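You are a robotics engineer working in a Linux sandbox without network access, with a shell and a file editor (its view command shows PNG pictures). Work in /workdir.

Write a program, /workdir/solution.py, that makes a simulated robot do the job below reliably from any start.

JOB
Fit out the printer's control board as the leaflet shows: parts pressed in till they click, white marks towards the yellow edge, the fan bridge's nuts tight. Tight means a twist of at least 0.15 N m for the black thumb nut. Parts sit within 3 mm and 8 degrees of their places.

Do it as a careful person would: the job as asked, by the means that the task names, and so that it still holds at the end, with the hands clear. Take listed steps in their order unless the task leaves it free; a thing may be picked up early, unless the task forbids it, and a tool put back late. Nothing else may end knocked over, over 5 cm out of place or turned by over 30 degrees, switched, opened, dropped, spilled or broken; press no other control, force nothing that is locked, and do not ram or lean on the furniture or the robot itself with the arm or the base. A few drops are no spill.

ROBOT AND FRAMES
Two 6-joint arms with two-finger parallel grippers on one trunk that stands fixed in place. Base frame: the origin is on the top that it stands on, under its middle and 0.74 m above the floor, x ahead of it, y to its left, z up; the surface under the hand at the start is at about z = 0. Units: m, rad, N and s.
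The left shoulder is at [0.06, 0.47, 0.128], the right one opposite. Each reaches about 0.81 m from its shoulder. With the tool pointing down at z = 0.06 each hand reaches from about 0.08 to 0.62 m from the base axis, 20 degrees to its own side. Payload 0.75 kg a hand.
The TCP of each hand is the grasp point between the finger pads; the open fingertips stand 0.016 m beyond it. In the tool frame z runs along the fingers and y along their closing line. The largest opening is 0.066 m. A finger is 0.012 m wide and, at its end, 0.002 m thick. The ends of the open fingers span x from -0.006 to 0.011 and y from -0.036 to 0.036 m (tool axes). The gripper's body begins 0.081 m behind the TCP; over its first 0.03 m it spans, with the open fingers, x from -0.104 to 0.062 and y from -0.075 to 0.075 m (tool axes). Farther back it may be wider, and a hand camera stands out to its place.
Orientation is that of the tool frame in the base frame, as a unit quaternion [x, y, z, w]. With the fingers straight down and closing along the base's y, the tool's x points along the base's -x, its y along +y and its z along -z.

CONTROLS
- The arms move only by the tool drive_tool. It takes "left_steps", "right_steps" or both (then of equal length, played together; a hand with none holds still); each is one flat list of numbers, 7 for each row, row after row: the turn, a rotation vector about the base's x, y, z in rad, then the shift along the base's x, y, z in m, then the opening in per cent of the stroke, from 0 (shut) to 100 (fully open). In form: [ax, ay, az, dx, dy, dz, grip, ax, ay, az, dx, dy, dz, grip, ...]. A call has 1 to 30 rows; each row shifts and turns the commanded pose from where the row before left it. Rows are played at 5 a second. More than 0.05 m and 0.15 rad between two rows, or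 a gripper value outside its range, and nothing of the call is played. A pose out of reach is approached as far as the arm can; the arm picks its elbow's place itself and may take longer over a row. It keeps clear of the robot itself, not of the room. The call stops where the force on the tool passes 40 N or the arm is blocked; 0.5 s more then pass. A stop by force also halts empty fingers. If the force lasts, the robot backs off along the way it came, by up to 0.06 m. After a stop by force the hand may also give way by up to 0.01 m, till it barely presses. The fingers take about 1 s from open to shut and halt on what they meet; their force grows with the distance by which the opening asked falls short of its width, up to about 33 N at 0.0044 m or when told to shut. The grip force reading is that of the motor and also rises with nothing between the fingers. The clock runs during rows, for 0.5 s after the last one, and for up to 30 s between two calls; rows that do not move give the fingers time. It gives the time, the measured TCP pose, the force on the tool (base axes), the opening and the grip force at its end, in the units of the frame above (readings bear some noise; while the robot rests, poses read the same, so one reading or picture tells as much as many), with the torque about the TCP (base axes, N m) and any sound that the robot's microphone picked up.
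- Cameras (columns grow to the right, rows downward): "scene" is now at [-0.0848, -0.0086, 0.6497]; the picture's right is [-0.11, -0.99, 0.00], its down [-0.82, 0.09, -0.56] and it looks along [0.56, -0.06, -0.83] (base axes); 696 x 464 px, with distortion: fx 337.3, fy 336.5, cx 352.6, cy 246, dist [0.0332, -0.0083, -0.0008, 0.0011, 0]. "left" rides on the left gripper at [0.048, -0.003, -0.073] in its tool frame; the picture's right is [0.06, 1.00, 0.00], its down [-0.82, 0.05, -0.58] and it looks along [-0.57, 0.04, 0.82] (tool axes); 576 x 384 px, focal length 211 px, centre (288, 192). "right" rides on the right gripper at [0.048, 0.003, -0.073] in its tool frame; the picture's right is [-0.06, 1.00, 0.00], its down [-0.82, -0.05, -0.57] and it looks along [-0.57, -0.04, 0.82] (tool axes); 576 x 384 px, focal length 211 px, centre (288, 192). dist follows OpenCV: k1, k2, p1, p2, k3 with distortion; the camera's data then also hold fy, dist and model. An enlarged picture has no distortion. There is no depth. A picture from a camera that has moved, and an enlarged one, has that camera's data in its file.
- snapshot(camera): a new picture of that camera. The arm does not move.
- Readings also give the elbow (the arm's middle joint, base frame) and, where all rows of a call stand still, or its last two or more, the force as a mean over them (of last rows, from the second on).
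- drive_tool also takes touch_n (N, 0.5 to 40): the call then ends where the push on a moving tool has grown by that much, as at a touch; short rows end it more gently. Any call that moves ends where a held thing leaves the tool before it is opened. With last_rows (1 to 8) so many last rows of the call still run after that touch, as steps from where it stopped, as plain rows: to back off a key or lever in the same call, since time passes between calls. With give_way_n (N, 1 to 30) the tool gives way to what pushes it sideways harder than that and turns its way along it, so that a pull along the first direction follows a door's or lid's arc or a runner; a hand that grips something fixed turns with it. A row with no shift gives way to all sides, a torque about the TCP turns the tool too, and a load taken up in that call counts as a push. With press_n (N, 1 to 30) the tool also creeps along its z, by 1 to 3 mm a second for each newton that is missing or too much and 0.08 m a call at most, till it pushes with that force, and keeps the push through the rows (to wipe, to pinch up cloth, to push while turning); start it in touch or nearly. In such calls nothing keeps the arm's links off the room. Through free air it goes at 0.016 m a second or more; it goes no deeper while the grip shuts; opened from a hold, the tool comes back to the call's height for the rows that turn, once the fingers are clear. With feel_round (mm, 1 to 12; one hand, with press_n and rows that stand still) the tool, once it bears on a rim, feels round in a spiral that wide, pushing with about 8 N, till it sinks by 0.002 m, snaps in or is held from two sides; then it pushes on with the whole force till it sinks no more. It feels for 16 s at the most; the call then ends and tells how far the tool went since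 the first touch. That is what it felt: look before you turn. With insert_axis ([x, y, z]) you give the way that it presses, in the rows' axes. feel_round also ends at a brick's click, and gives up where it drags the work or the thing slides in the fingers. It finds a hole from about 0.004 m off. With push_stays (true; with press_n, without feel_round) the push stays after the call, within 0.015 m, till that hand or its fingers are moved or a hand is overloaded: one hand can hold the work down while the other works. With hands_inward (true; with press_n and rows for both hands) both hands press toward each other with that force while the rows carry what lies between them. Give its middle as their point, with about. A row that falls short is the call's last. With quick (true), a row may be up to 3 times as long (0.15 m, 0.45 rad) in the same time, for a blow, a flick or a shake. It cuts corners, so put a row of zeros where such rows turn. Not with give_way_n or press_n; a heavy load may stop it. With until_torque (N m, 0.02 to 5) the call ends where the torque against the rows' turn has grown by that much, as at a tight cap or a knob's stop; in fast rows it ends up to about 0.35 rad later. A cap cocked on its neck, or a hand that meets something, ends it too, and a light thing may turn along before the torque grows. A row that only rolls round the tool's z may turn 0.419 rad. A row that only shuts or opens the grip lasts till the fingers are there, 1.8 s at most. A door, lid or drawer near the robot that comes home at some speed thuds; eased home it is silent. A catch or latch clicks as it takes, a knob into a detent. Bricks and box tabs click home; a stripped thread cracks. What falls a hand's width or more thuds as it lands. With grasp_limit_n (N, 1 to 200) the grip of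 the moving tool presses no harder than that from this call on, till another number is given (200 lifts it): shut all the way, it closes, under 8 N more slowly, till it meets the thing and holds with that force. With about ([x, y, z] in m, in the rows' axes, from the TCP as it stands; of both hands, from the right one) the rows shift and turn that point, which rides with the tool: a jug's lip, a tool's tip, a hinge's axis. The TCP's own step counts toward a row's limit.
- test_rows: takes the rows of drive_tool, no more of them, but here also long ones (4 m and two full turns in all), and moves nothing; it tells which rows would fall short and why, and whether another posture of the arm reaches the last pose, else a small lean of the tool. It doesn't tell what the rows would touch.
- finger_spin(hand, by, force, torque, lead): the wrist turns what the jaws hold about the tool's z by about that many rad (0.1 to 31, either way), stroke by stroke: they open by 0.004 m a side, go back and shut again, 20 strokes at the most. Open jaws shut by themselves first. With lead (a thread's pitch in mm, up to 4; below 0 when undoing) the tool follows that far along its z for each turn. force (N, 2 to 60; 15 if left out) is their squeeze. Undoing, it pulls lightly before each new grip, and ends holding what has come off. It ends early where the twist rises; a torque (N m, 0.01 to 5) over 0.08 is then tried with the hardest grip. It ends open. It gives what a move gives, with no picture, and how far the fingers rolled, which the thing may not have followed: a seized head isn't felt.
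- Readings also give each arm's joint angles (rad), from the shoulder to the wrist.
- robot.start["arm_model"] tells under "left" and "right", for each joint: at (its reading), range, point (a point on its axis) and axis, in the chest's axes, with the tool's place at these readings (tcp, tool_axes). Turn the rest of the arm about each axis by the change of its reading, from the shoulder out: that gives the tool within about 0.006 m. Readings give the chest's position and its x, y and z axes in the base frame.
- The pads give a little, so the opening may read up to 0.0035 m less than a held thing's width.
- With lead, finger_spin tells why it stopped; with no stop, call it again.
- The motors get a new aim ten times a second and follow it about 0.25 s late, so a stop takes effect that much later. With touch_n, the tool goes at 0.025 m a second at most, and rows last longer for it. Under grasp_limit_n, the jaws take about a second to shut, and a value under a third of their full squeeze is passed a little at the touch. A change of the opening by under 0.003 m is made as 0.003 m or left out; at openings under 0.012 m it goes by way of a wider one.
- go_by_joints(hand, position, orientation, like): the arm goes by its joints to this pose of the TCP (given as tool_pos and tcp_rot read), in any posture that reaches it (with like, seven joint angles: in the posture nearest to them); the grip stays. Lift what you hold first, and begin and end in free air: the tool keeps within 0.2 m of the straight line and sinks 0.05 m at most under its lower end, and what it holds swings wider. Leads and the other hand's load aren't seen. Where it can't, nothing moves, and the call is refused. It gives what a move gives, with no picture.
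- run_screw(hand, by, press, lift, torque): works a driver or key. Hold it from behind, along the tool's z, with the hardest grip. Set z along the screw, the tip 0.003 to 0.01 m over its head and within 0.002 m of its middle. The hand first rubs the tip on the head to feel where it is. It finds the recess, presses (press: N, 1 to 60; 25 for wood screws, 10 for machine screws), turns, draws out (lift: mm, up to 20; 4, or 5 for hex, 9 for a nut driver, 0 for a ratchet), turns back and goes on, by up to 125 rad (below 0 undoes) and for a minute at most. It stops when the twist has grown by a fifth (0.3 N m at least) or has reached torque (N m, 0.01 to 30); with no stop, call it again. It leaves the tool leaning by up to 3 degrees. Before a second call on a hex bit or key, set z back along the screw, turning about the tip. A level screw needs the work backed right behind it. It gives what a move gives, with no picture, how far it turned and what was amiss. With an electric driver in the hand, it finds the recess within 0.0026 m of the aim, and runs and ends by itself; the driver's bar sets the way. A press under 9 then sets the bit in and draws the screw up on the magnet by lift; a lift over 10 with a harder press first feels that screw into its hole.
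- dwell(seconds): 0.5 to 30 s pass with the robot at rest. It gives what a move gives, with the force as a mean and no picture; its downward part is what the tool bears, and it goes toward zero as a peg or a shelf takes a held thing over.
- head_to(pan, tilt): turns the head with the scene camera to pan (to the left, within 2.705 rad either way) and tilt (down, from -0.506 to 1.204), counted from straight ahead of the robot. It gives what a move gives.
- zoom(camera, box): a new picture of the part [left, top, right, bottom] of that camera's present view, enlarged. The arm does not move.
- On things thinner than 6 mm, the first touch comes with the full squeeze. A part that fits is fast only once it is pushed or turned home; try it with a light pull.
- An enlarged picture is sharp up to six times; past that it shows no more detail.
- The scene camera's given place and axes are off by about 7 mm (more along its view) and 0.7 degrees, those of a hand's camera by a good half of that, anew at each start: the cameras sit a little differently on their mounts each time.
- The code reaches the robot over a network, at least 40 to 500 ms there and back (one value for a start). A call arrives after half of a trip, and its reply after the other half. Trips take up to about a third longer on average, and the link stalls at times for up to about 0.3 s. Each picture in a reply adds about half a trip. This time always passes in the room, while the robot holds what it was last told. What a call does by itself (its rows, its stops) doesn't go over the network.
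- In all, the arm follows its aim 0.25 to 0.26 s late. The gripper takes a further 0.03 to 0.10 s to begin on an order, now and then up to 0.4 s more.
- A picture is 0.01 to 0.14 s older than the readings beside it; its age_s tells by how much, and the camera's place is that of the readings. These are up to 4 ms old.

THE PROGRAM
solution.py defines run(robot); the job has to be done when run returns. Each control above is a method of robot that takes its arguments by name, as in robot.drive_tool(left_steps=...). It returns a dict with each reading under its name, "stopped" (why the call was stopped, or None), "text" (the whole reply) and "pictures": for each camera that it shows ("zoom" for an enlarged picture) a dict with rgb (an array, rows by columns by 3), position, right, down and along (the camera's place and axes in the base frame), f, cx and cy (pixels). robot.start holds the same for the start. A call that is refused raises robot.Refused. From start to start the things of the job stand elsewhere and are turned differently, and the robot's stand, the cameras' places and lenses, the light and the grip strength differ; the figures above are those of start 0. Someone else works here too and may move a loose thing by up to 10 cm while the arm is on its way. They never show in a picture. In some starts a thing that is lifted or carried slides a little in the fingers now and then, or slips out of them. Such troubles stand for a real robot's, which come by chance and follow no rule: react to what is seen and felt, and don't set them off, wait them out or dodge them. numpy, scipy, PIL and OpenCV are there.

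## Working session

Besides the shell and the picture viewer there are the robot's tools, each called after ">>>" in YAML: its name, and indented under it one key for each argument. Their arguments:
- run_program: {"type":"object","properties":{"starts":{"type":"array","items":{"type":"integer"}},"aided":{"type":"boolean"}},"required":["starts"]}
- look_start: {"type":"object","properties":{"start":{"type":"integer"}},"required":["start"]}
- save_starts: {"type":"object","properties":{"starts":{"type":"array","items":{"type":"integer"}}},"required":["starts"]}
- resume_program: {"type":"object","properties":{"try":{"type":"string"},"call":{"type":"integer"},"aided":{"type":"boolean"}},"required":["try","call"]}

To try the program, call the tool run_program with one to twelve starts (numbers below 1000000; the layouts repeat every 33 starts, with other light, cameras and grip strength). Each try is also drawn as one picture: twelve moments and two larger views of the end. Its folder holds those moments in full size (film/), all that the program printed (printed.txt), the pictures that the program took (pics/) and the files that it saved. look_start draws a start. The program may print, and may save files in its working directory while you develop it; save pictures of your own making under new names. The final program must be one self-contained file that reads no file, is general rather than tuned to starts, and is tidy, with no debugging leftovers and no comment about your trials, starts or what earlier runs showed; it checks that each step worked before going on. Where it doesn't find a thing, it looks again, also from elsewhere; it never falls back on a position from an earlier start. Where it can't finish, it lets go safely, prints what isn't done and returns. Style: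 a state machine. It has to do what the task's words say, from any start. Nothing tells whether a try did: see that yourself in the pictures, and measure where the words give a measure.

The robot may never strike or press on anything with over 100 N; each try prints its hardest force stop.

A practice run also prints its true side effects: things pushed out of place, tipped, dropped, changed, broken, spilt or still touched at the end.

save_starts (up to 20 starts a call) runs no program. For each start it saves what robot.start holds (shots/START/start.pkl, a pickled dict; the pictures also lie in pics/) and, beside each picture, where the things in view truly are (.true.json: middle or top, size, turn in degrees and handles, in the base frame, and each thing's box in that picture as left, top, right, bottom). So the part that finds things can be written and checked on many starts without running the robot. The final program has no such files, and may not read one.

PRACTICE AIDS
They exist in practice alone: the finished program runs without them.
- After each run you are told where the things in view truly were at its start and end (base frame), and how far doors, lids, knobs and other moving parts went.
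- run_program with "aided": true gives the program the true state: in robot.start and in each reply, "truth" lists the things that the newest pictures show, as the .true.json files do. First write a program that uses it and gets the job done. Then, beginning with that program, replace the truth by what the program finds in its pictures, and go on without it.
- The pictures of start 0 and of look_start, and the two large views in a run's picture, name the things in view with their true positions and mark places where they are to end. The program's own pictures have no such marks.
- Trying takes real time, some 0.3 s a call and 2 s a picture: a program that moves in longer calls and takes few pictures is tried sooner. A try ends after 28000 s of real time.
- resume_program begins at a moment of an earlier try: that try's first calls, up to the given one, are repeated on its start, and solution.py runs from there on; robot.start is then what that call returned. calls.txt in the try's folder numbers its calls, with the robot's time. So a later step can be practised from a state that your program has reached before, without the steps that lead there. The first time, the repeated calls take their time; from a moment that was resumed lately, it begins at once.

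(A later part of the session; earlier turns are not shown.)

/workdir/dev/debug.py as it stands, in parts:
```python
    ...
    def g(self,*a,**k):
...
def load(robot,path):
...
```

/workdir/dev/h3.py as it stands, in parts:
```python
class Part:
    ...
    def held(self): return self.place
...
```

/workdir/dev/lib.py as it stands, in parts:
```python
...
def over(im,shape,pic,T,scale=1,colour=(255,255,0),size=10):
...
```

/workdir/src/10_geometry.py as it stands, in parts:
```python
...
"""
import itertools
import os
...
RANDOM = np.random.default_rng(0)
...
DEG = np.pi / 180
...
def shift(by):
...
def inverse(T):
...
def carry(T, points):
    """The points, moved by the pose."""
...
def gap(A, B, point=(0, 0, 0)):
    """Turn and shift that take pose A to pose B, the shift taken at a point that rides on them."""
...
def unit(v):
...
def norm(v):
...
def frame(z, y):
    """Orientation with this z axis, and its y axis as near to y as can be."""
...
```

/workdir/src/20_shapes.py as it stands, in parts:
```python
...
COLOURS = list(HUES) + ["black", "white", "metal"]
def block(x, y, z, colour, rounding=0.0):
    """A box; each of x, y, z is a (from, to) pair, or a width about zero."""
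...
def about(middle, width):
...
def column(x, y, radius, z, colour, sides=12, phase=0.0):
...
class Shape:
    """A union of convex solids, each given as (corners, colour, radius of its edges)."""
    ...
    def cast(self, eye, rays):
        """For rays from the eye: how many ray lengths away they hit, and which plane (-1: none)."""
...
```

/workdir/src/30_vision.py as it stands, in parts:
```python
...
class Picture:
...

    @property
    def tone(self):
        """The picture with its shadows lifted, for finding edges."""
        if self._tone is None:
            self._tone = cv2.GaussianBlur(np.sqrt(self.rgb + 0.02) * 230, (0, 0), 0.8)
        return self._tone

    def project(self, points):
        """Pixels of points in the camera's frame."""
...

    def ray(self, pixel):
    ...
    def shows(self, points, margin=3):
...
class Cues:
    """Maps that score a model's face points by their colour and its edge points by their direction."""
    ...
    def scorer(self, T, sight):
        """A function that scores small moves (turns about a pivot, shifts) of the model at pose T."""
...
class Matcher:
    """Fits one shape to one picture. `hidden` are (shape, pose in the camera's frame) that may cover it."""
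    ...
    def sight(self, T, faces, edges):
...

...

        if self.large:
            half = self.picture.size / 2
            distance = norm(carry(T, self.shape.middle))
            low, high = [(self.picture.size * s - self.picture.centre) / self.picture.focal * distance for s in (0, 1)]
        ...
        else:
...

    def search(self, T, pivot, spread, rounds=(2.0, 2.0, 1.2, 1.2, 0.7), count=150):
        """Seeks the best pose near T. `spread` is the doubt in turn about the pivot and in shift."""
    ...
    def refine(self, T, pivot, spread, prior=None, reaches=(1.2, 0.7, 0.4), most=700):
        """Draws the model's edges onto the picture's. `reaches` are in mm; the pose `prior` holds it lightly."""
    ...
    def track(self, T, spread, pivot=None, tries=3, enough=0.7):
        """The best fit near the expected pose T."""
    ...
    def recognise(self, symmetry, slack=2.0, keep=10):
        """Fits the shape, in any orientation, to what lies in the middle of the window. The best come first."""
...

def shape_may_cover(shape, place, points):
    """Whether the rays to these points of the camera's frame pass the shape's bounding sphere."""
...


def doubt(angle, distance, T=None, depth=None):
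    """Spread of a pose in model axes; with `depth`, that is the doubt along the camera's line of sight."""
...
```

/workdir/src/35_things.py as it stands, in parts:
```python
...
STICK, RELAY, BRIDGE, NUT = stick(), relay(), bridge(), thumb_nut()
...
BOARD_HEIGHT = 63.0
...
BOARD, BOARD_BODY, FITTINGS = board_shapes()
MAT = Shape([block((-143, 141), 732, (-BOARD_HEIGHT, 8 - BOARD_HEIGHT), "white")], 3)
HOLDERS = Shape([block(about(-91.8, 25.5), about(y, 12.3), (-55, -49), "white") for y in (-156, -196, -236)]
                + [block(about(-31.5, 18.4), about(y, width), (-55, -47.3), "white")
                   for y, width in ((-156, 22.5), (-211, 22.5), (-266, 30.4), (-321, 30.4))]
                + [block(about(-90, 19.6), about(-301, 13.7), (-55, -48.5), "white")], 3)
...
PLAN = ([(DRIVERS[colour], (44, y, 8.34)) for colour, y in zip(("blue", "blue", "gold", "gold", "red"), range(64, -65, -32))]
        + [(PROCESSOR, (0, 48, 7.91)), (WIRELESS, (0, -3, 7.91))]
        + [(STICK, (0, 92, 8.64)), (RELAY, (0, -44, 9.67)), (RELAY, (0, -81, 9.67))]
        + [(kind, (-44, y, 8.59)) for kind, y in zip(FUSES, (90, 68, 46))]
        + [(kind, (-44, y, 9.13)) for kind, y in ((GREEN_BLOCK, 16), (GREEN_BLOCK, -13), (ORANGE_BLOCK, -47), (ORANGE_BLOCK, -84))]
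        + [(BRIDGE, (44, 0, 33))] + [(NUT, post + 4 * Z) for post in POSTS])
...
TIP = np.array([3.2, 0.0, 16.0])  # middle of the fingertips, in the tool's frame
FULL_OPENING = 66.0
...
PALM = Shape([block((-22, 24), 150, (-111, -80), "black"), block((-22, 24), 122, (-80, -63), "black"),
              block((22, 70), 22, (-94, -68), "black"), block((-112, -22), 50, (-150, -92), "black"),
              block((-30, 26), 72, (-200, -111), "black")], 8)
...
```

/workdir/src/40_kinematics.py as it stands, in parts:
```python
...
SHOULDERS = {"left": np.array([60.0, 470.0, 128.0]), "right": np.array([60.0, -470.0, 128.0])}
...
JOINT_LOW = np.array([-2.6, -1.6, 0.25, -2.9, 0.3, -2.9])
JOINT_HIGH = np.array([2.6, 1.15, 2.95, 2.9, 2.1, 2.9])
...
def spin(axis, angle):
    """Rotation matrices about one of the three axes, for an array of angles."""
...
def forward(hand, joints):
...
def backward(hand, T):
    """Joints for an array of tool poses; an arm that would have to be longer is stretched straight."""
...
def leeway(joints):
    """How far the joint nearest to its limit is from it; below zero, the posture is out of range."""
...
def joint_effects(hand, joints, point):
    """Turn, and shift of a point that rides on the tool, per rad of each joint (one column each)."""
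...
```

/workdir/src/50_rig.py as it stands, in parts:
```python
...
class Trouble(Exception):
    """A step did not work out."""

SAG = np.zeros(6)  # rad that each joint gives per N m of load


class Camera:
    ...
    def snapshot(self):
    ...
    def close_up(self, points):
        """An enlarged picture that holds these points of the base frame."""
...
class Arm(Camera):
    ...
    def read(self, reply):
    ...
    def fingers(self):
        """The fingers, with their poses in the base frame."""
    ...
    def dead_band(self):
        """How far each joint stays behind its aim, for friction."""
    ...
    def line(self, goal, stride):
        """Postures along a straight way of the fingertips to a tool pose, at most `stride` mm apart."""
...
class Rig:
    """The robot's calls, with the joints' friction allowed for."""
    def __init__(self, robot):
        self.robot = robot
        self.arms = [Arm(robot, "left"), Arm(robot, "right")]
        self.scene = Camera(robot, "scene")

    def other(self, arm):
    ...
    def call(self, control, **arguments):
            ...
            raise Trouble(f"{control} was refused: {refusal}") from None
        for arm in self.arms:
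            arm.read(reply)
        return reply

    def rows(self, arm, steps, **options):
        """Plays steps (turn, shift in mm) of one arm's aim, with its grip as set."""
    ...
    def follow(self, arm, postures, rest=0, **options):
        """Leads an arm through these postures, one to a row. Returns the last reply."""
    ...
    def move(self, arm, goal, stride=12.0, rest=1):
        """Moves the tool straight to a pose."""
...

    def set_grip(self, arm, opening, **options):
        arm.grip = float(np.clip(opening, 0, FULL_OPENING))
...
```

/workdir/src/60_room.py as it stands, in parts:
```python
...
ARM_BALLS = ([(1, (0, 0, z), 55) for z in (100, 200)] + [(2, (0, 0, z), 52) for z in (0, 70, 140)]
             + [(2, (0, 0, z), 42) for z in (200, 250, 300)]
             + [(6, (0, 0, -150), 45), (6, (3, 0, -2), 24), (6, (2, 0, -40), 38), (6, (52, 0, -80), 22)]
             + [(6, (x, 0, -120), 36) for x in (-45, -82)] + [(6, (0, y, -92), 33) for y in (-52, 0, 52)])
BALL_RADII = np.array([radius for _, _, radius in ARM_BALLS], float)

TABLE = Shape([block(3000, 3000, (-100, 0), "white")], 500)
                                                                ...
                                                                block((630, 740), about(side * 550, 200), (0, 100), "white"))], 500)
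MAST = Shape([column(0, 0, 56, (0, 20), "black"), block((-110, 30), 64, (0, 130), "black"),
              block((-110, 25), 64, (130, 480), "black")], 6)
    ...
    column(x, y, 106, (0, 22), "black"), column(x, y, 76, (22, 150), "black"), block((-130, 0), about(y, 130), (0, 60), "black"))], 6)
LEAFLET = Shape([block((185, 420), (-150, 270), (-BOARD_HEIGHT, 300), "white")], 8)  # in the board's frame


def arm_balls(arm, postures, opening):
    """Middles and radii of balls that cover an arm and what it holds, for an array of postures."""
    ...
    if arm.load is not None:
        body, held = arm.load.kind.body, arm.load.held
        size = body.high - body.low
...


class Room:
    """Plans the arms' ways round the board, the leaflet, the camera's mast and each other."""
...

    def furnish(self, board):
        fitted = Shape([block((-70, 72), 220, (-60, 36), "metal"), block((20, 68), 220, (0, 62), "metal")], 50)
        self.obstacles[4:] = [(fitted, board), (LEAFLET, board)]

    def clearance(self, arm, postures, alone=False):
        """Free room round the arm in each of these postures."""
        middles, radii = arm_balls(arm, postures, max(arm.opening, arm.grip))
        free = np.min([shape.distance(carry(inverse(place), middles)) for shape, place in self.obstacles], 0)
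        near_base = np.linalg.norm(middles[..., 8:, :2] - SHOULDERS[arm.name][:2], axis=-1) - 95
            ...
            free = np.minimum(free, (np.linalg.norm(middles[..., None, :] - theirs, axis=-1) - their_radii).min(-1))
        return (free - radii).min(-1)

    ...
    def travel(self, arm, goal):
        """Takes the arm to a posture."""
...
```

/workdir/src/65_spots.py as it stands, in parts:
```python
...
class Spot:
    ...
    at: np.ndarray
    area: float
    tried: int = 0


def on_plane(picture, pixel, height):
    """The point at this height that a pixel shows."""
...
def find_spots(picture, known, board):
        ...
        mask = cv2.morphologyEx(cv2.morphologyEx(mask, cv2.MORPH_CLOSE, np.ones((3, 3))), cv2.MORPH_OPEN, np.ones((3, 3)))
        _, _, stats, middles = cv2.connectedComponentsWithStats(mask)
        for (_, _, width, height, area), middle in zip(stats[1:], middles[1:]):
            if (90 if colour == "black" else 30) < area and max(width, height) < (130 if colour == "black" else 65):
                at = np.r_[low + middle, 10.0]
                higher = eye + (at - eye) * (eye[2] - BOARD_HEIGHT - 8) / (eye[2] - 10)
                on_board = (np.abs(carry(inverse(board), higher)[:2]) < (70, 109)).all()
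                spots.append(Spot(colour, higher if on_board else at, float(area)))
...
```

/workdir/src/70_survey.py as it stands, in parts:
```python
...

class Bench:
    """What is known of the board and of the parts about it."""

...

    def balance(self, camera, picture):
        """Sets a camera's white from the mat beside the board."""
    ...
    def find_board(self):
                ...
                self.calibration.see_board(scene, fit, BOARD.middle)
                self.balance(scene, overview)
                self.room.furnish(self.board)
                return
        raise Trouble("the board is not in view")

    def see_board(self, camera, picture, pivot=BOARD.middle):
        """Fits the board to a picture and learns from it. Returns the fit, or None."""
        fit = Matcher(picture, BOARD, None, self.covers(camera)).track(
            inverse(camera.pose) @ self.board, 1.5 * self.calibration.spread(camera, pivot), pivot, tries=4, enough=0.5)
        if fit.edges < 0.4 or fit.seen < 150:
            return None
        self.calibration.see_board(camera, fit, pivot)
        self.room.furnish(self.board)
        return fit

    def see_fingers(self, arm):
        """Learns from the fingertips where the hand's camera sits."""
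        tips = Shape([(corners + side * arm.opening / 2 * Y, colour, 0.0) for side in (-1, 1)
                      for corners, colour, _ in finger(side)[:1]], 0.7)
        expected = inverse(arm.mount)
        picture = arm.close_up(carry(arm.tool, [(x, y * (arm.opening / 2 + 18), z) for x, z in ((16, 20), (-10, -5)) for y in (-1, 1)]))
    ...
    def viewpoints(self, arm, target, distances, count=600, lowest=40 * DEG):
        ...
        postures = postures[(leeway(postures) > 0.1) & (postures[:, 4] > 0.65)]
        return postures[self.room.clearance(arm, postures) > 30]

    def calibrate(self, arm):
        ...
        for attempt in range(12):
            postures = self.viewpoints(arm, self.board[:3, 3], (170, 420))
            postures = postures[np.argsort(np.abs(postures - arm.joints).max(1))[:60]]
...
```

View /workdir/v/a.png

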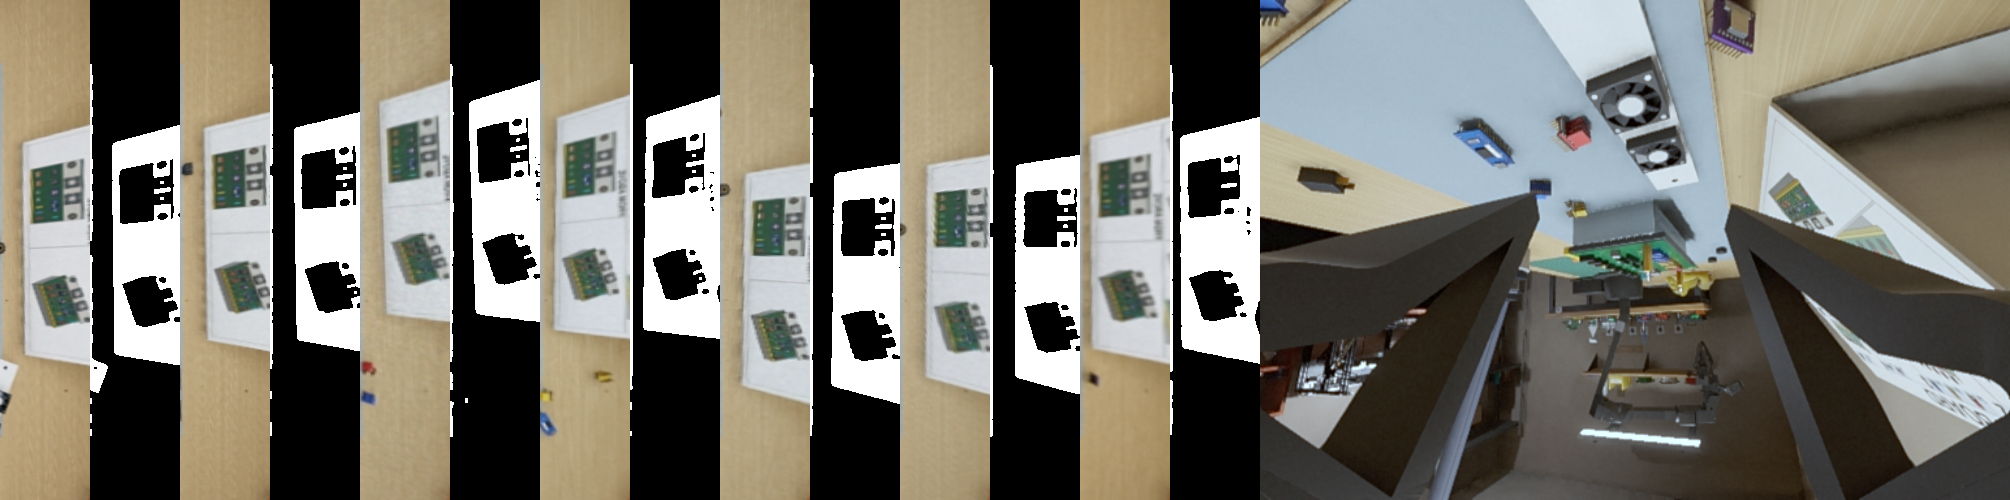

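```bash
cd /workdir; python3 - <<'E'
s=open('src/60_room.py').read()
a=s.index('MAST = Shape'); b=s.index('def arm_balls')
s=s[:a]+'''MAST = Shape([column(5, 0, 50, (0, 16), "black"), block((-45, 35), 50, (0, 130), "black"),
              block((-60, 10), 44, (130, 480), "black")], 6)
HEAD = Shape([block((-160, 30), 150, (460, 760), "black"), block((-110, 30), 70, (130, 480), "black")], 50)
BASES = Shape([solid for x, y, _ in SHOULDERS.values() for solid in (
    column(x, y, 106, (0, 22), "black"), column(x, y, 76, (22, 150), "black"), block((-130, 0), about(y, 130), (0, 60), "black"))], 6)
LEAFLET = Shape([(np.array([(x, y, z) for x, z in ((0, 0), (170, 300), (340, 0)) for y in (-218, 218)], float), "white", 0.0)], 8)


'''+s[b:]
s=s.replace('''    def furnish(self, board):
        fitted = Shape([block((-70, 72), 220, (-60, 36), "metal"), block((20, 68), 220, (0, 62), "metal")], 50)
        self.obstacles[4:] = [(fitted, board), (LEAFLET, board)]

    def clearance(self, arm, postures, alone=False):
        """Free room round the arm in each of these postures."""
        middles, radii = arm_balls(arm, postures, max(arm.opening, arm.grip))
''','''    def furnish(self, board, leaflet):
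        self.obstacles[4:] = [(FITTED_BOARD, board), (LEAFLET, leaflet)]

    def clearance(self, arm, postures, alone=False, balls=slice(None)):
        """Free room round the arm, or round some of its balls, in each of these postures."""
        middles, radii = arm_balls(arm, postures, max(arm.opening, arm.grip))
''').replace("return (free - radii).min(-1)","return (free - radii)[..., balls].min(-1)")
s=s.replace("LEAFLET = Shape","FITTED_BOARD = Shape([block((-70, 72), 220, (-60, 40), \"metal\"), block((20, 68), 220, (0, 54), \"metal\")], 50)\nLEAFLET = Shape")
s=s.replace("BALL_RADII = np.array([radius for _, _, radius in ARM_BALLS], float)\n","LINKS = slice(0, 9)  # the balls down to the wrist\n")
s=s.replace("arm.load.kind.body, arm.load.held","arm.load.kind.body, arm.load.place")
s+='''
    def approach(self, arm, goal, *offsets):
        """Travels to the first reachable one of some offsets from a tool pose, and goes on straight from there."""
        for offset in offsets:
            stop = backward(arm.name, shift(offset) @ goal)
            if leeway(stop) > 0.03:
                self.travel(arm, stop)
                return self.rig.move(arm, goal)
        self.travel(arm, backward(arm.name, goal))
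'''
open('src/60_room.py','w').write(s)

s=open('src/50_rig.py').read()
s=s.replace('''SAG = np.zeros(6)  # rad that each joint gives per N m of load
''','''SAG = np.zeros(6)  # rad that each joint gives per N m of load
GAINS = np.array([43.0, 265, 227, 10, 37, 10])  # N m that each motor pulls with per rad that it is off its aim
''')
s=s.replace('''        self.robot = robot
        self.arms''','''        self.robot = robot
        self.clicks = 0
        self.arms''')
s=s.replace('''        for arm in self.arms:
            arm.read(reply)
        return reply
''','''        for arm in self.arms:
            arm.read(reply)
        self.clicks += "snap" in reply["text"]
        return reply
''')
s=s.replace('''    def set_grip(self''','''    def withdraw(self, arm, way, stride=12.0):
        """Shifts the tool, as far as the arm reaches."""
        postures = np.clip(arm.line(shift(way) @ arm.tool, stride), JOINT_LOW - 0.08, JOINT_HIGH + 0.08)
        if self.follow(arm, postures, 1)["stopped"]:
            raise Trouble("the arm met something")

    def push(self, arm, point, forces, sways=None):
        """Presses at a point with one force after the other, a row each, while the aim sways by small moves."""
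        effects, band = joint_effects(arm.name, arm.joints, point), arm.dead_band()
        aim, steps = arm.aim, []
        for force, sway in zip(forces, np.zeros((len(forces), 6)) if sways is None else sways):
            strain = effects[3:].T @ force / 1000 / GAINS
            wanted = arm.motors + strain + np.clip(2 * strain, -band, band) + np.linalg.solve(effects, sway)
            steps.append(gap(forward(arm.name, aim), forward(arm.name, wanted)))
            aim = wanted
        reply = self.rows(arm, steps)
        arm.aim = arm.motors.copy() if reply["stopped"] else aim
        return reply

    def relax(self, arm):
        """Takes all push off the tool."""
        step = gap(forward(arm.name, arm.aim), forward(arm.name, arm.motors))
        arm.aim = arm.motors.copy()
        self.rows(arm, [step / 2] * 2)

    def set_grip(self''')
open('src/50_rig.py','w').write(s)

s=open('src/30_vision.py').read()
s=s.replace('''def shape_may_cover''','''def patch_near(picture, colour, near, reach):
    """The middle of the largest patch of a colour near a point of the camera's frame, and its area."""
    window, from_window = picture.window(near, reach, 2.0)
    mask = cv2.GaussianBlur(Cues(window).sharp[COLOURS.index(colour)], (0, 0), 1.5) > 0.1
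    count, _, stats, middles = cv2.connectedComponentsWithStats(mask.astype("u1"))
    if count < 2:
        return near, 0.0
    k = 1 + np.argmax(stats[1:, 4] * np.exp(-((middles[1:] - window.centre) ** 2).sum(1) / 2 / 24 ** 2))
    return from_window[:3, :3] @ window.ray(middles[k]) * norm(near), stats[k, 4] / 4


def locate(picture, kind, near, hidden):
    """The best fit of a kind of part, in any orientation, at a patch of its colour."""
    shape, fits = kind.shape, []
    matcher = Matcher(picture, shape, near, hidden)
    for T in matcher.recognise(kind.symmetry):
        spread = doubt(0.16, 1.5, T, 0.04 * norm(near))
        T = matcher.search(T, shape.middle, spread, (2.0, 1.2, 1.2, 0.7), 100)
        fits.append(matcher.refine(T, shape.middle, spread, most=400))
    fits = sorted(fits, key=lambda fit: -fit.score)[:2]
    guesses = [fit.pose @ S for fit in fits for S in (np.eye(4), kind.flip) if S is not None]
    fits += [matcher.track(T, doubt(0.07, 1.0, T, 0.03 * norm(near)), tries=1) for T in guesses]
    return max(fits, key=lambda fit: fit.score)


def shape_may_cover''')
s=s.replace('''    @property
    def covariance(self):''','''    @property
    def good(self):
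        return self.edges > 0.42 and self.colour > 0.55 and self.seen > 20

    @property
    def covariance(self):''')
s=s.replace("            half = self.picture.size / 2\n","")
open('src/30_vision.py','w').write(s)

s=open('src/70_survey.py').read()
a=s.index('class Bench'); b=s.index('    def balance')
s=s[:a]+'''def around(point, reach):
    """Corners of a flat box about a point."""
    return point + reach * np.array(list(itertools.product((-1, 1), (-1, 1), (-0.6, 0.6))))


@dataclass(eq=False)
class Part:
    kind: Kind
    place: np.ndarray   # its pose in the base frame or, while it is held, in the tool's
    holder: Arm = None
    sure: float = 0.0   # evidence that it is this way round, and not flipped

    @property
    def pose(self):
        return self.place if self.holder is None else self.holder.tool @ self.place

    @property
    def middle(self):
        return carry(self.pose, self.kind.shape.middle)


class Bench:
    """What is known of the board and of the parts about it."""

    def __init__(self, robot):
        self.rig = Rig(robot)
        self.room = Room(self.rig)
        self.calibration = self.leaflet = None
        self.parts = []     # loose and held parts that have been recognised
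        self.fitted = []    # kinds, with their poses in the board's frame
        self.spots = []     # patches that have not been looked at closely

    @property
    def board(self):
        return self.calibration.board

    def mounted(self):
        """The fitted parts, as shapes with poses."""
        return [(kind.body, self.board @ seat) for kind, seat in self.fitted]

    def covers(self, camera, subject=None):
        """What may hide a part from a camera or, with no part given, the board."""
        things = [finger for arm in self.rig.arms for finger in arm.fingers()] + self.mounted()
        things += [(PALM, arm.tool) for arm in self.rig.arms if arm is not camera]
        things += [(part.kind.body, part.pose) for part in self.parts if part is not subject and part.holder is not None]
        if subject is not None and self.calibration is not None:
            things += [(BOARD_BODY, self.board @ shift(-1.5 * Z)), (HOLDERS, self.board)]
        return in_view(camera, things)

    def park(self, arm):
        if np.abs(arm.joints - arm.home).max() > 0.1:
            self.room.travel(arm, arm.home)

    def make_way(self, arm):
        """Takes the other arm out of this one's way."""
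        self.park(self.rig.other(arm))

'''+s[b:]
s=s.replace('''                self.balance(scene, overview)
                self.room.furnish(self.board)
                return
        raise Trouble("the board is not in view")
''','''                self.balance(scene, overview)
                return self.find_leaflet()
        raise Trouble("the board is not in view")

    def find_leaflet(self):
        """Finds the foot of the leaflet, which stands behind the board."""
        picture = self.rig.scene.snapshot()
        grid = np.stack(np.meshgrid(np.arange(150.0, 330, 2), np.arange(-500.0, 500, 2), [-BOARD_HEIGHT]), -1)[:, :, 0]
        pixels = picture.project(carry(inverse(picture.camera) @ self.board, grid)).astype("f")
        _, saturation, value = cv2.split(cv2.cvtColor(cv2.remap(picture.rgb, pixels, None, cv2.INTER_LINEAR), cv2.COLOR_RGB2HSV))
        white = cv2.morphologyEx(((saturation < 0.14) & (value > 0.6)).astype("u1"), cv2.MORPH_OPEN, np.ones((3, 3)))
        count, labels, stats, _ = cv2.connectedComponentsWithStats(white)
        if count < 2 or stats[1:, 4].max() < 2000:
            raise Trouble("the leaflet is not in view")
        sheet = grid[labels == 1 + stats[1:, 4].argmax()]
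        foot = np.percentile(sheet[:, 0], 1)
        across = sheet[sheet[:, 0] < foot + 25, 1]
        self.leaflet = self.board @ shift((foot - 2, (across.min() + across.max()) / 2, -BOARD_HEIGHT))
        self.room.furnish(self.board, self.leaflet)
''')
s=s.replace('''        self.room.furnish(self.board)
        return fit''','''        self.room.furnish(self.board, self.leaflet)
        return fit''')
s=s.replace('''        return postures[self.room.clearance(arm, postures) > 30]
''','''        postures = postures[self.room.clearance(arm, postures) > 25]
        eyes, clear = (forward(arm.name, postures) @ arm.mount)[:, :3, 3], np.ones(len(postures), bool)
        for shape, place in ((BOARD_BODY, self.board), (LEAFLET, self.leaflet), (BASES, np.eye(4))):
            start = carry(inverse(place), target)
            clear &= shape.cast(start, carry(inverse(place), eyes) - start)[0] > 1
        return postures[clear] if clear.any() else postures
''')
s=s.replace("self.viewpoints(arm, self.board[:3, 3], (170, 420))","self.viewpoints(arm, carry(self.board, 10 * Z), (170, 420))")
s+='''
    def watch(self, camera, part, angle, distance, picture=None):
        """Looks at a part that is within so much of where it is thought to be. Returns its pose as seen, or None."""
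        shape, T = part.kind.shape, inverse(camera.pose) @ part.pose
        if picture is None:
            picture = camera.close_up(around(part.middle, shape.radius + 2 * distance))
        matcher = Matcher(picture, shape, carry(T, shape.middle), self.covers(camera, part), 8 + 2 * distance)
        fit = matcher.track(T, doubt(angle, distance))
        if part.kind.flip is not None and part.sure < 150:
            flipped = matcher.track(fit.pose @ part.kind.flip, doubt(0.03, 0.7), tries=1)
            part.sure += fit.score - flipped.score
            if part.sure < 0:
                fit, part.sure, part.place = flipped, -part.sure, part.place @ part.kind.flip
        return camera.pose @ fit.pose if fit.good else None
'''
open('src/70_survey.py','w').write(s)
s=open('src/65_spots.py').read()
s=s.replace("    area: float\n    tried: int = 0\n","    area: float\n")
s=s.replace('''        _, _, stats, middles = cv2.connectedComponentsWithStats(mask)
        for (_, _, width, height, area), middle in zip(stats[1:], middles[1:]):
            if (90 if colour == "black" else 30) < area and max(width, height) < (130 if colour == "black" else 65):
''','''        _, _, stats, middles = cv2.connectedComponentsWithStats(mask)
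        share = cv2.blur(likeness[COLOURS.index(colour)] * usable, (61, 61))
        for (_, _, width, height, area), middle in zip(stats[1:], middles[1:]):
            sprawling = colour == "gold" and share[int(middle[1]), int(middle[0])] > 0.45
            if (90 if colour == "black" else 25) < area and max(width, height) < (130 if colour == "black" else 65) and not sprawling:
''')
open('src/65_spots.py','w').write(s)
E
cat > src/75_finder.py <<'E'
# ---------------------------------------------------------------------------------------------
# Finding parts
# ---------------------------------------------------------------------------------------------

KINDS = list(dict.fromkeys(kind for kind, _ in PLAN))


def usual_area(kind):
    """About how much of its own colour a part shows."""
    if kind is BRIDGE:
        return 1500.0
    size = kind.body.solids[0][0].max(0) - kind.body.solids[0][0].min(0)
    return max(250.0, 0.6 * float(size @ np.roll(size, 1)))


class Finder:
    """Seeks patches of colour with all cameras, and recognises them from close by."""

    def __init__(self, bench):
        self.bench, self.rig, self.room = bench, bench.rig, bench.room
        self.dismissed = []

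    def scan(self, camera, picture):
        """Brings the patches up to date from a picture."""
        bench = self.bench
        known = [(MAST, np.eye(4)), (BASES, np.eye(4)), (LEAFLET, bench.leaflet), (FITTINGS, bench.board)] + bench.mounted()
        known += [(part.kind.body, part.pose) for part in bench.parts if part.holder is not None]
        known += [thing for arm in self.rig.arms for thing in arm.fingers() + [(PALM, arm.tool)] * (arm is not camera)]
        for spot in find_spots(picture, known, bench.board):
            same = [old for old in bench.spots if old.colour == spot.colour and norm(old.at - spot.at) < 22]
            explained = any(part.kind.body.distance(carry(inverse(part.pose), spot.at)) < 12 for part in bench.parts)
            if not explained and all(old.area < 1.5 * spot.area for old in same):
                bench.spots = [old for old in bench.spots if old not in same] + [spot]

    def survey(self):
        """Looks over the whole bench with the scene camera."""
        for arm in self.rig.arms:
            self.bench.park(arm)
        self.bench.spots = []
        for x, y in itertools.product((170, 450), (-460, -155, 155, 460)):
            self.scan(self.rig.scene, self.rig.scene.close_up(around((x, y, 10), (165, 175, 30))))

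    def look_at(self, target, distances, lowest):
        """Brings a hand's camera to look at a point. Returns that arm, or None."""
        for arm in sorted(self.rig.arms, key=lambda arm: norm(SHOULDERS[arm.name] - target)):
            self.bench.make_way(arm)
            postures = self.bench.viewpoints(arm, target, distances, 1500, lowest)
            if len(postures):
                steep = (forward(arm.name, postures) @ arm.mount)[:, :3, 3] - target
                arm.grip = FULL_OPENING
                self.room.travel(arm, postures[np.argmin(np.abs(postures - arm.joints).max(1) - 2 * unit(steep)[:, 2])])
                return arm
        return None

    def look_around(self, target):
        arm = self.look_at(target, (230, 300), 55 * DEG)
        if arm is not None:
            self.scan(arm, arm.snapshot())

    def examine(self, spot):
        """Looks closely at a patch, and notes the part that it is, if any."""
        bench = self.bench
        bench.spots.remove(spot)
        self.dismissed.append(spot)
        wanted = [kind for kind in KINDS if kind.colour == spot.colour and kind is not BRIDGE
                  and sum(kind is k for k, _ in PLAN) > sum(kind is k for k, _ in bench.fitted)]
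        arm = self.look_at(spot.at, (125, 160), 50 * DEG) or self.look_at(spot.at, (140, 220), 35 * DEG)
        if arm is None:
            return
        reach = max(kind.shape.radius for kind in wanted) + 18
        picture = arm.close_up(around(spot.at, reach))
        near, area = patch_near(picture, spot.colour, carry(inverse(arm.pose), spot.at), reach)
        if area > 10:
            near = self.on_bench(picture, near, spot.at[2])
            hidden = bench.covers(arm, spot)
            fit, kind = max(((locate(picture, kind, near, hidden), kind) for kind in wanted), key=lambda pair: pair[0].score)
            if fit.good:
                self.dismissed.remove(spot)
                self.note(Part(kind, arm.pose @ fit.pose))

    def on_bench(self, picture, near, height):
        """Moves a point along its line of sight to the height at which a part's middle would be there."""
        at = on_plane(picture, picture.project(near), height)
        if height < 30:
            on_mat = MAT.distance(carry(inverse(self.bench.board), (*at[:2], 4))) < 0
            at = on_plane(picture, picture.project(near), 18 if on_mat else 10)
        return carry(inverse(picture.camera), at)

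    def note(self, part):
        bench, to_part = self.bench, inverse(part.pose)
        bench.parts = [old for old in bench.parts if norm(old.middle - part.middle) > 15] + [part]
        bench.spots = [spot for spot in bench.spots if part.kind.body.distance(carry(to_part, spot.at)) > 10]

    def examine_bridge(self, spot):
        """Fits the bridge, in any direction, to a patch that may be one of its fans or both."""
        bench = self.bench
        bench.spots.remove(spot)
        self.dismissed.append(spot)
        arm = self.look_at(spot.at, (220, 280), 60 * DEG)
        if arm is None:
            return
        picture = arm.close_up(around(spot.at, (150, 150, 20)))
        matcher, fits = Matcher(picture, BRIDGE.shape, None, bench.covers(arm, spot)), []
        middle = self.on_bench(picture, carry(inverse(arm.pose), spot.at), spot.at[2])
        for angle, fan in itertools.product(np.arange(0, np.pi, 12 * DEG), (-30, 0, 30)):
            T = pose(arm.pose[:3, :3].T @ spin(2, angle), middle) @ shift((0, fan, -10))
            fits.append((matcher.cues.scorer(T, matcher.sight(T, 150, 200))(np.zeros((1, 6)), middle, 2.0)[0][0], T))
        fits = [matcher.track(T, doubt(0.07, 5)) for _, T in sorted(fits, key=lambda pair: -pair[0])[:4]]
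        fit = max(fits, key=lambda fit: fit.score)
        if fit.good and fit.seen > 300:
            self.dismissed.remove(spot)
            self.note(Part(BRIDGE, arm.pose @ fit.pose))

    def looks(self, near):
        """Ever wider searches for patches."""
        if near is not None:
            yield self.look_around(near)
        yield None
        for _ in range(2):
            yield self.survey()
            board = self.bench.board
            places = [carry(board, (x, y, 10 - BOARD_HEIGHT)) for x, y in ((125, 90), (125, -90), (0, 170), (0, -170))]
            places += [carry(board, 10 * Z)] + [np.array([x, side * y, 10.0]) for side in (-1, 1)
                                                for x, y in ((130, 120), (170, 330), (400, 330), (560, 330), (400, 570), (170, 620))]
            for place in places if near is None else sorted(places, key=lambda place: norm(place - near)):
                yield self.look_around(place)
            self.dismissed = []

    def find(self, kind, near=None):
        """A loose part of this kind; `near` is where one was last seen."""
        bench = self.bench

        def known():
            return [part for part in bench.parts if part.kind is kind]

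        def odds(spot):
            away = norm(spot.at - (bench.board[:3, 3] if near is None else near))
            return abs(np.log(spot.area / usual_area(kind))) + (max(0.0, away - 450) if near is None else away) / 200

        if known():
            return known()[0]
        for count, _ in enumerate(self.looks(near)):
            for _ in range(4):
                spots = [spot for spot in bench.spots if spot.colour == kind.colour and odds(spot) < 1.5 + 0.5 * count
                         and not any(old.colour == spot.colour and norm(old.at - spot.at) < 15 for old in self.dismissed)]
                if not spots:
                    break
                (self.examine_bridge if kind is BRIDGE else self.examine)(min(spots, key=odds))
                if known():
                    return known()[0]
        raise Trouble(f"no {kind.name} is to be found")
E
cat > src/80_planner.py <<'E'
# ---------------------------------------------------------------------------------------------
# Planning grasps
# ---------------------------------------------------------------------------------------------

SPARE = 4.5       # how far each finger stands off a part before it closes
RELEASE = 2.5     # and how far it opens to let a fitted part go
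HAND_OVER = 1.0   # the cost of passing a part on; all costs are in this measure
LUMP = Shape([block(20, 20, (-10, 12), "white")], 4)  # stands for a part that has not been recognised
FINGER_EDGES = np.array([(x0 + back * slope, y0 + back * flare, 16 - back) for back in (0, 1.5, 3, 5, 7, 10, 14, 20, 30, 45)
                         for x0, slope in ((-1.8, -0.36), (8.2, 0.21)) for y0, flare in ((0, 0.1), (1.6, 0.43))]
                        + [(x, y, 16) for x in (0.7, 3.2, 5.7) for y in (0, 1.6)], "f")
PALM_BALLS = np.array([(*middle, radius) for link, middle, radius in ARM_BALLS if link == 6 and middle[2] < -60], "f")


@dataclass
class Grasps:
    """Poses of the tool in a part's frame, with the widths between the fingers and the costs."""
    tool: np.ndarray
    width: np.ndarray
    cost: np.ndarray

    def __getitem__(self, index):
        return Grasps(self.tool[index], self.width[index], self.cost[index])

    def __len__(self):
        return len(self.cost)

    def __add__(self, other):
        return Grasps(*(np.concatenate(pair) for pair in zip(vars(self).values(), vars(other).values())))

    def dearer(self, cost):
        """Those that stay possible at this further cost."""
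        return Grasps(self.tool, self.width, self.cost + cost)[np.isfinite(cost)]

    def best(self, count):
        return self[np.argsort(self.cost)[:count]]


def seen_from(tools, points):
    """Points in the frames of an array of tools."""
    return (np.asarray(points, "f") - tools[..., None, :3, 3].astype("f")) @ tools[..., :3, :3].astype("f")


def finger_distance(points, width, spare):
    """How far points of the tool's frame lie, at least, from the room that the fingers sweep to take a thing."""
    x, y, back = points[..., 0], np.abs(points[..., 1]) - (width[..., None] / 2).astype("f"), 16 - points[..., 2]
    wide = np.minimum(back, 62)
    sides = np.maximum((-1.8 - 0.36 * wide - x) * 0.94, (x - 8.2 - 0.21 * wide) * 0.98)
    return np.maximum(np.maximum(sides, np.maximum(-back, back - 85)), np.maximum(-y, (y - spare - 1.6 - 0.43 * wide) * 0.92))


def finger_points(points, width):
    """Points given for one shut finger, on both fingers at each of these widths."""
    moved = points + (width[:, None, None] / 2 * Y).astype("f")
    return np.concatenate([moved, moved * np.array([1, -1, 1], "f")], 1)


def placed(tools, points):
    """Points of each tool's frame in the frame that the tools are given in."""
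    return points @ np.swapaxes(tools[..., :3, :3], -1, -2).astype("f") + tools[..., None, :3, 3].astype("f")


@functools.lru_cache(None)
def grasps_of(kind):
    """All ways to pinch a kind of part, the dearer the less of the pads they put on it."""
    pad = np.array([(x, 0, z) for x in np.linspace(-1, 7.4, 7) for z in np.linspace(10.4, 15.6, 7)])
    tools, widths, costs = [], [], []
    for grip, angle, sense in itertools.product(kind.grips, np.arange(24) * 15 * DEG, (-1, 1)):
        low, high, closing = np.array(grip.low, float), np.array(grip.high, float), np.eye(3)[grip.axis]
        R = frame(spin(grip.axis, angle) @ np.roll(closing, 1), sense * closing)
        wide, _, deep = np.abs(R.T) @ (high - low) / 2
        for bite, side in itertools.product((3, 4.2, 6, 8.5, 12), np.arange(-4, 5) * 3.2):
            if abs(side) < wide + 2:
                T = pose(R, (low + high) / 2 + R @ ((side, 0, bite - deep) - TIP))
                inside = np.minimum(carry(T, pad) - low, high - carry(T, pad)).min(1)
                share = np.mean(np.clip(inside / 1.5, 0, 1))
                if share > 0.16:
                    tools.append(T)
                    widths.append((high - low) @ closing)
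                    costs.append(grip.cost + 3 * max(0, 0.5 - share) + 0.2 * (1 - share) + 0.1 * abs(np.sin(2 * angle)))
    grasps = Grasps(np.array(tools), np.array(widths), np.array(costs))
    own = seen_from(grasps.tool, kind.body.points)
    proud = np.abs(own[..., 1]) > grasps.width[:, None] / 2 + 0.3
    free = np.where(proud, finger_distance(own, grasps.width, SPARE), 9).min(1)
    grasps = grasps.dearer(np.where(free > 0.8, 0.3 * np.clip(2 - free, 0, 2), np.inf))
    turns = np.array(kind.symmetry[:max(1, len(kind.symmetry) // 2)])
    return Grasps((turns[:, None] @ grasps.tool).reshape(-1, 4, 4), np.tile(grasps.width, len(turns)), np.tile(grasps.cost, len(turns)))


def hand_clearance(tools, widths, spare, things):
    """Free room between the hand, in each of these poses, and some things."""
    tips = placed(tools, TIP[None].astype("f"))[:, 0]
    middle = tips.mean(0)
    corners = finger_points(np.array([(x, y, z) for x, z in ((-1.8, 16), (8.2, 16)) for y in (0, spare + 1.6)]
                                     + [(x, spare + 18.8, -24) for x in (-16.2, 16.7)], "f"), widths)
    corners, palm = placed(tools, corners), placed(tools, PALM.corners[None].astype("f"))
    free, edges = np.full(len(tools), 20.0), [np.zeros((0, 3))]
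    for shape, place in things:
        distance = shape.distance(carry(inverse(place), middle))
        if distance < 80:
            free = np.minimum(free, shape.distance(carry(inverse(place), corners)).min(1))
        if distance < 200 and carry(place, shape.hull)[:, 2].max() > middle[2] + 10:
            free = np.minimum(free, shape.distance(carry(inverse(place), palm)).min(1) - 6)
        if distance < 200:
            edges.append(carry(place, shape.points))
    edges = np.vstack(edges)
    away, above = np.linalg.norm(edges[:, :2] - middle[:2], axis=1), edges[:, 2] - tips[:, 2].min()
    close, high = edges[(above > -8) & (away < 45 + 1.5 * above) & (away < 110)], edges[(above > 25) & (away < 200)][::3]
    for k in range(0, len(tools), 200):
        some = slice(k, k + 200)
        if len(close):
            free[some] = np.minimum(free[some], finger_distance(seen_from(tools[some], close), widths[some], spare).min(1))
        if len(high):
            free[some] = np.minimum(free[some], PALM.distance(seen_from(tools[some], high)).min(1) - 6)
    return free


def sharing_cost(first, second):
    """For each pair of grasps, the cost of two hands holding the part like that at once."""
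    cost = np.full((len(first), len(second)), np.inf)
    a, b = np.nonzero(first.tool[:, :3, 2] @ second.tool[:, :3, 2].T < np.cos(68 * DEG))
    palms = [placed(grasps.tool, PALM_BALLS[None, :, :3]) for grasps in (first, second)]
    edges = [placed(grasps.tool, finger_points(FINGER_EDGES, grasps.width)) for grasps in (first, second)]
    for k in range(0, len(a), 3000):
        i, j = a[k:k + 3000], b[k:k + 3000]
        free = finger_distance(seen_from(second.tool[j], edges[0][i]), second.width[j], SPARE).min(1)
        i, j, free = i[free > 0.7], j[free > 0.7], free[free > 0.7]
        free = np.minimum(free, finger_distance(seen_from(first.tool[i], edges[1][j]), first.width[i], SPARE).min(1))
        apart = np.linalg.norm(palms[0][i, :, None] - palms[1][j, None], axis=-1) - PALM_BALLS[:, 3] - PALM_BALLS[:, 3:]
        free = np.minimum(free, apart.min((1, 2)) / 4)
        opposed = np.maximum(0, -(first.tool[i, :3, 2] * second.tool[j, :3, 2]).sum(1) - 0.5)
        cost[i, j] = np.where(free > 0.7, 0.5 * np.clip(2.7 - free, 0, 2) + opposed, np.inf)
    return cost


def strain(postures):
    """The cost of working in these postures: near the joints' limits, stretched, or with a straight wrist."""
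    cost = 4 * np.maximum(0, 0.2 - leeway(postures)) + 2 * np.maximum(0, 0.85 - postures[..., 2]) + 3 * np.maximum(0, 0.7 - postures[..., 4])
    return np.where((leeway(postures) > 0.02) & (postures[..., 2] > 0.45), cost, np.inf)


def lean(tools):
    return np.arccos(np.clip(-tools[..., 2, 2], -1, 1))


class Planner:
    """Finds the cheapest way to get a part from where it is into a hand that can fit it at its seat."""

    def __init__(self, bench, kind, seat):
        self.bench, self.room, self.kind, self.seat = bench, bench.room, kind, shift(seat)
        self.whim = 0.0  # after a failure, costs are shaken by this much to give another plan a chance
        self.targets = {}

    def reach_cost(self, arm, tools):
        postures = backward(arm.name, tools)
        cost = np.maximum(strain(postures), strain(backward(arm.name, tools @ shift(-20 * Z))))
        fine = np.isfinite(cost)
        cost[fine] += np.where(self.room.clearance(arm, postures[fine], True, LINKS) > 5, 0, np.inf)
        return cost + RANDOM.uniform(0, self.whim, len(cost))

    def fitting(self, arm, grasps):
        """The grasps with which an arm can fit the part, at what that costs."""
        bench, kind = self.bench, self.kind
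        grasps = grasps[lean(grasps.tool) < 33 * DEG]
        pad = grasps.tool @ (*(0 * Z if kind is NUT else TIP - 3 * Z), 1)
        grasps = grasps.dearer(0.5 * (lean(grasps.tool) / ((6 if kind is NUT else 14) * DEG)) ** 2
                               + 0.1 * np.linalg.norm(pad[:, :2], axis=1) + self.reach_cost(arm, bench.board @ self.seat @ grasps.tool))
        if len(grasps) == 0:
            return grasps
        things = [(BOARD_BODY, bench.board)] + bench.mounted()
        begun, home = (hand_clearance(bench.board @ self.seat @ shift(lift * Z) @ grasps.tool, grasps.width, RELEASE, things)
                       for lift in (max(2.0, kind.stem - 3), -1.0))
        return grasps.dearer(np.where(begun > 0.8, 0.25 * np.clip(3 - begun, 0, 3) + 0.15 * np.clip(1 - home, 0, 3), np.inf))

    def picking(self, arm, part):
        """The grasps with which an arm can pick the part up, at what that costs."""
        bench, grasps = self.bench, grasps_of(self.kind)
        grasps = grasps[lean(part.pose @ grasps.tool) < 50 * DEG]
        tools = part.pose @ grasps.tool
        start = carry(inverse(bench.board), part.middle)
        blind = BOARD_BODY.cast(start, (inverse(bench.board) @ tools @ arm.mount)[:, :3, 3] - start)[0] < 1
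        grasps = grasps.dearer(0.6 * (lean(tools) / (45 * DEG)) ** 2 + 1.5 * blind + self.reach_cost(arm, tools)).best(900)
        if len(grasps) == 0:
            return grasps
        floors, corners = [(TABLE, np.eye(4)), (MAT, bench.board)], carry(part.pose, self.kind.shape.hull)
        afloat = min(shape.distance(carry(inverse(place), corners)).min() for shape, place in floors)
        rise = shift(np.clip(afloat, -5, 3) * Z)
        things = [(HOLDERS, rise @ bench.board), (BOARD_BODY, bench.board), (LEAFLET, bench.leaflet), (MAST, np.eye(4)), (BASES, np.eye(4))]
        things += bench.mounted() + [(other.kind.body, other.pose) for other in bench.parts if other is not part]
        things += [(LUMP, shift(spot.at)) for spot in bench.spots if spot.area > 120 and norm(spot.at - part.middle) > 25]
        tools = part.pose @ grasps.tool
        floor = hand_clearance(tools, grasps.width, SPARE, [(shape, rise @ place) for shape, place in floors])
        free = hand_clearance(tools, grasps.width, SPARE, things)
        return grasps.dearer(np.where((floor > 0) & (free > -2), 0.2 * np.clip(1.5 - floor, 0, 2) + 0.3 * np.clip(3 - free, 0, 5)
                                      + 2 * (free < 0), np.inf))

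    def goals(self, arm, detour):
        """Grasps that an arm may take over, with the cost from there on: to fit the part, or to pass it back."""
        if (arm, detour) not in self.targets:
            grasps = grasps_of(self.kind)
            if detour:
                ends, between = self.goals(self.bench.rig.other(arm), False).best(30), grasps.dearer(RANDOM.uniform(0, 0.25, len(grasps))).best(300)
                onward = (sharing_cost(between, ends) + ends.cost).min(1, initial=np.inf)
                self.targets[arm, detour] = between.dearer(HAND_OVER + onward).best(150)
            else:
                self.targets[arm, detour] = self.fitting(arm, grasps).best(80)
        return self.targets[arm, detour]

    def onward(self, arm, holds, bound=np.inf):
        """The cheapest way on from one of these holds: its cost, the hold, and the other hand's grasp, if it takes over."""
        turned = Grasps(*(np.concatenate(values) for values in zip(*((S @ holds.tool, holds.width, holds.cost) for S in self.kind.symmetry))))
        direct = self.fitting(arm, turned).best(1)
        best = (bound, None, None)
        if len(direct) and direct.cost[0] < bound:
            k = np.abs(turned.tool - direct.tool[0]).sum((1, 2)).argmin()
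            best = (direct.cost[0], holds[k % len(holds)], None)
        holds = holds.best(150)
        for detour in (False, True):
            if best[0] > holds.cost.min() + (1 + detour) * HAND_OVER:
                goals = self.goals(self.bench.rig.other(arm), detour)
                cost = holds.cost[:, None] + HAND_OVER + sharing_cost(holds, goals) + goals.cost
                if cost.size and cost.min() < best[0]:
                    i, j = np.unravel_index(cost.argmin(), cost.shape)
                    best = (cost[i, j], holds[i], goals[j])
        return best

    def first_grasp(self, part):
        """The arm that picks the part up, and its grasp."""
        best, choice = np.inf, None
        for arm in sorted(self.bench.rig.arms, key=lambda arm: norm(SHOULDERS[arm.name] - part.middle)):
            holds = self.picking(arm, part)
            if len(holds):
                cost, hold, _ = self.onward(arm, holds, best)
                if hold is not None:
                    best, choice = cost, (arm, hold)
        if choice is None:
            raise Trouble(f"there is no way to take the {self.kind.name}")
        return choice

    def hold(self, part):
        return Grasps(inverse(part.place)[None], np.array([part.holder.opening + 1.2]), np.zeros(1))

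    def next_grasp(self, part):
        """The grasp with which the other hand should take a held part over; None if it can be fitted as it is held."""
        _, hold, grasp = self.onward(part.holder, self.hold(part))
        if hold is None:
            raise Trouble(f"the {self.kind.name} cannot be fitted as it is held")
        return grasp

    def best_seat(self, part):
        """The held part's pose in the board's frame when it is fitted, whichever way round suits the arm."""
        hold = self.hold(part)
        options = [(self.fitting(part.holder, Grasps(S @ hold.tool, hold.width, hold.cost)), S) for S in self.kind.symmetry]
        return self.seat @ min(options, key=lambda option: option[0].cost.min(initial=np.inf))[1]

    def meeting(self, part, grasp):
        """The giver's posture for a hand-over: low, beside the board, and easy for both arms."""
        giver, count = part.holder, 6000
        taker, hold = self.bench.rig.other(giver), inverse(part.place)
        poses = np.tile(np.eye(4), (count, 1, 1))
        poses[:, :3, :3] = Rotation.from_quat(RANDOM.normal(size=(count, 4))).as_matrix()
        poses[:, :3, 3] = RANDOM.uniform((140, -140, 80), (300, 140, 220), (count, 3))
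        poses = poses[(lean(poses @ hold) < 105 * DEG) & (lean(poses @ grasp.tool) < 105 * DEG)]
        cost = poses[:, 2, 3] / 150 + np.clip(carry(inverse(self.bench.board), poses[:, :3, 3])[:, 0] + 110, 0, 50) / 50
        for arm, tool in ((giver, hold), (taker, grasp.tool)):
            for back in (0, 55):
                postures = backward(arm.name, poses @ tool @ shift(-back * Z))
                cost += strain(postures) / 2 + 0.1 * np.maximum(0, np.abs(postures[:, 3]) - 1)
                fine = np.isfinite(cost)
                poses, postures, cost = poses[fine], postures[fine], cost[fine]
                cost += np.where(self.room.clearance(arm, postures, True) > 8, 0, np.inf)
        theirs, radii = arm_balls(taker, backward(taker.name, poses @ grasp.tool), grasp.width)
        postures = backward(giver.name, poses @ hold)
        own, own_radii = arm_balls(giver, postures, giver.opening)
        apart = np.linalg.norm(own[:, :, None] - theirs[:, None], axis=-1) - own_radii[:, None] - radii
        cost += np.where(np.minimum(apart[:, LINKS].min((1, 2)), apart[:, :, LINKS].min((1, 2))) > 15, 0, np.inf)
        if not np.isfinite(cost).any():
            raise Trouble("the hands cannot meet")
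        return postures[cost.argmin()]
E
sed -i 's/^import itertools$/import functools\nimport itertools/' src/10_geometry.py
cat > /tmp/p.py <<'E'
exec(open('/workdir/dev/lib.py').read())
for k in KINDS:
    t=time.time(); g=grasps_of(k); print(k.name,len(g),'%.1fs'%(time.time()-t),np.percentile(g.cost,[0,25,50,100]),usual_area(k))
E
python3 /tmp/p.py
```

```text
blue driver 1709 0.2s [0.   0.76 1.11 1.73] 289.61549999999994
gold driver 1709 0.2s [0.   0.76 1.11 1.73] 289.61549999999994
red driver 1709 0.2s [0.   0.76 1.11 1.73] 289.61549999999994
processor 1032 0.1s [0.62 0.87 1.06 1.47] 692.976
wireless module 1064 0.1s [0.62 0.9  1.11 1.48] 430.2480000000001
stick 2076 0.2s [0.   0.09 0.21 1.27] 542.46
relay 2328 0.2s [0.   0.09 0.17 1.27] 758.4
red fuse 1504 0.1s [0.   0.14 0.61 1.27] 250.0
blue fuse 1504 0.1s [0.   0.14 0.61 1.27] 250.0
yellow fuse 1504 0.1s [0.   0.14 0.61 1.27] 250.0
green terminal block 1896 0.1s [0.   0.1  0.19 1.27] 363.732
orange terminal block 2024 0.1s [0.   0.1  0.2  1.27] 490.044
fan bridge 504 0.1s [0.39 0.81 0.92 1.27] 1500.0
thumb nut 9080 0.1s [0.03 0.36 0.52 1.52] 739.704
```

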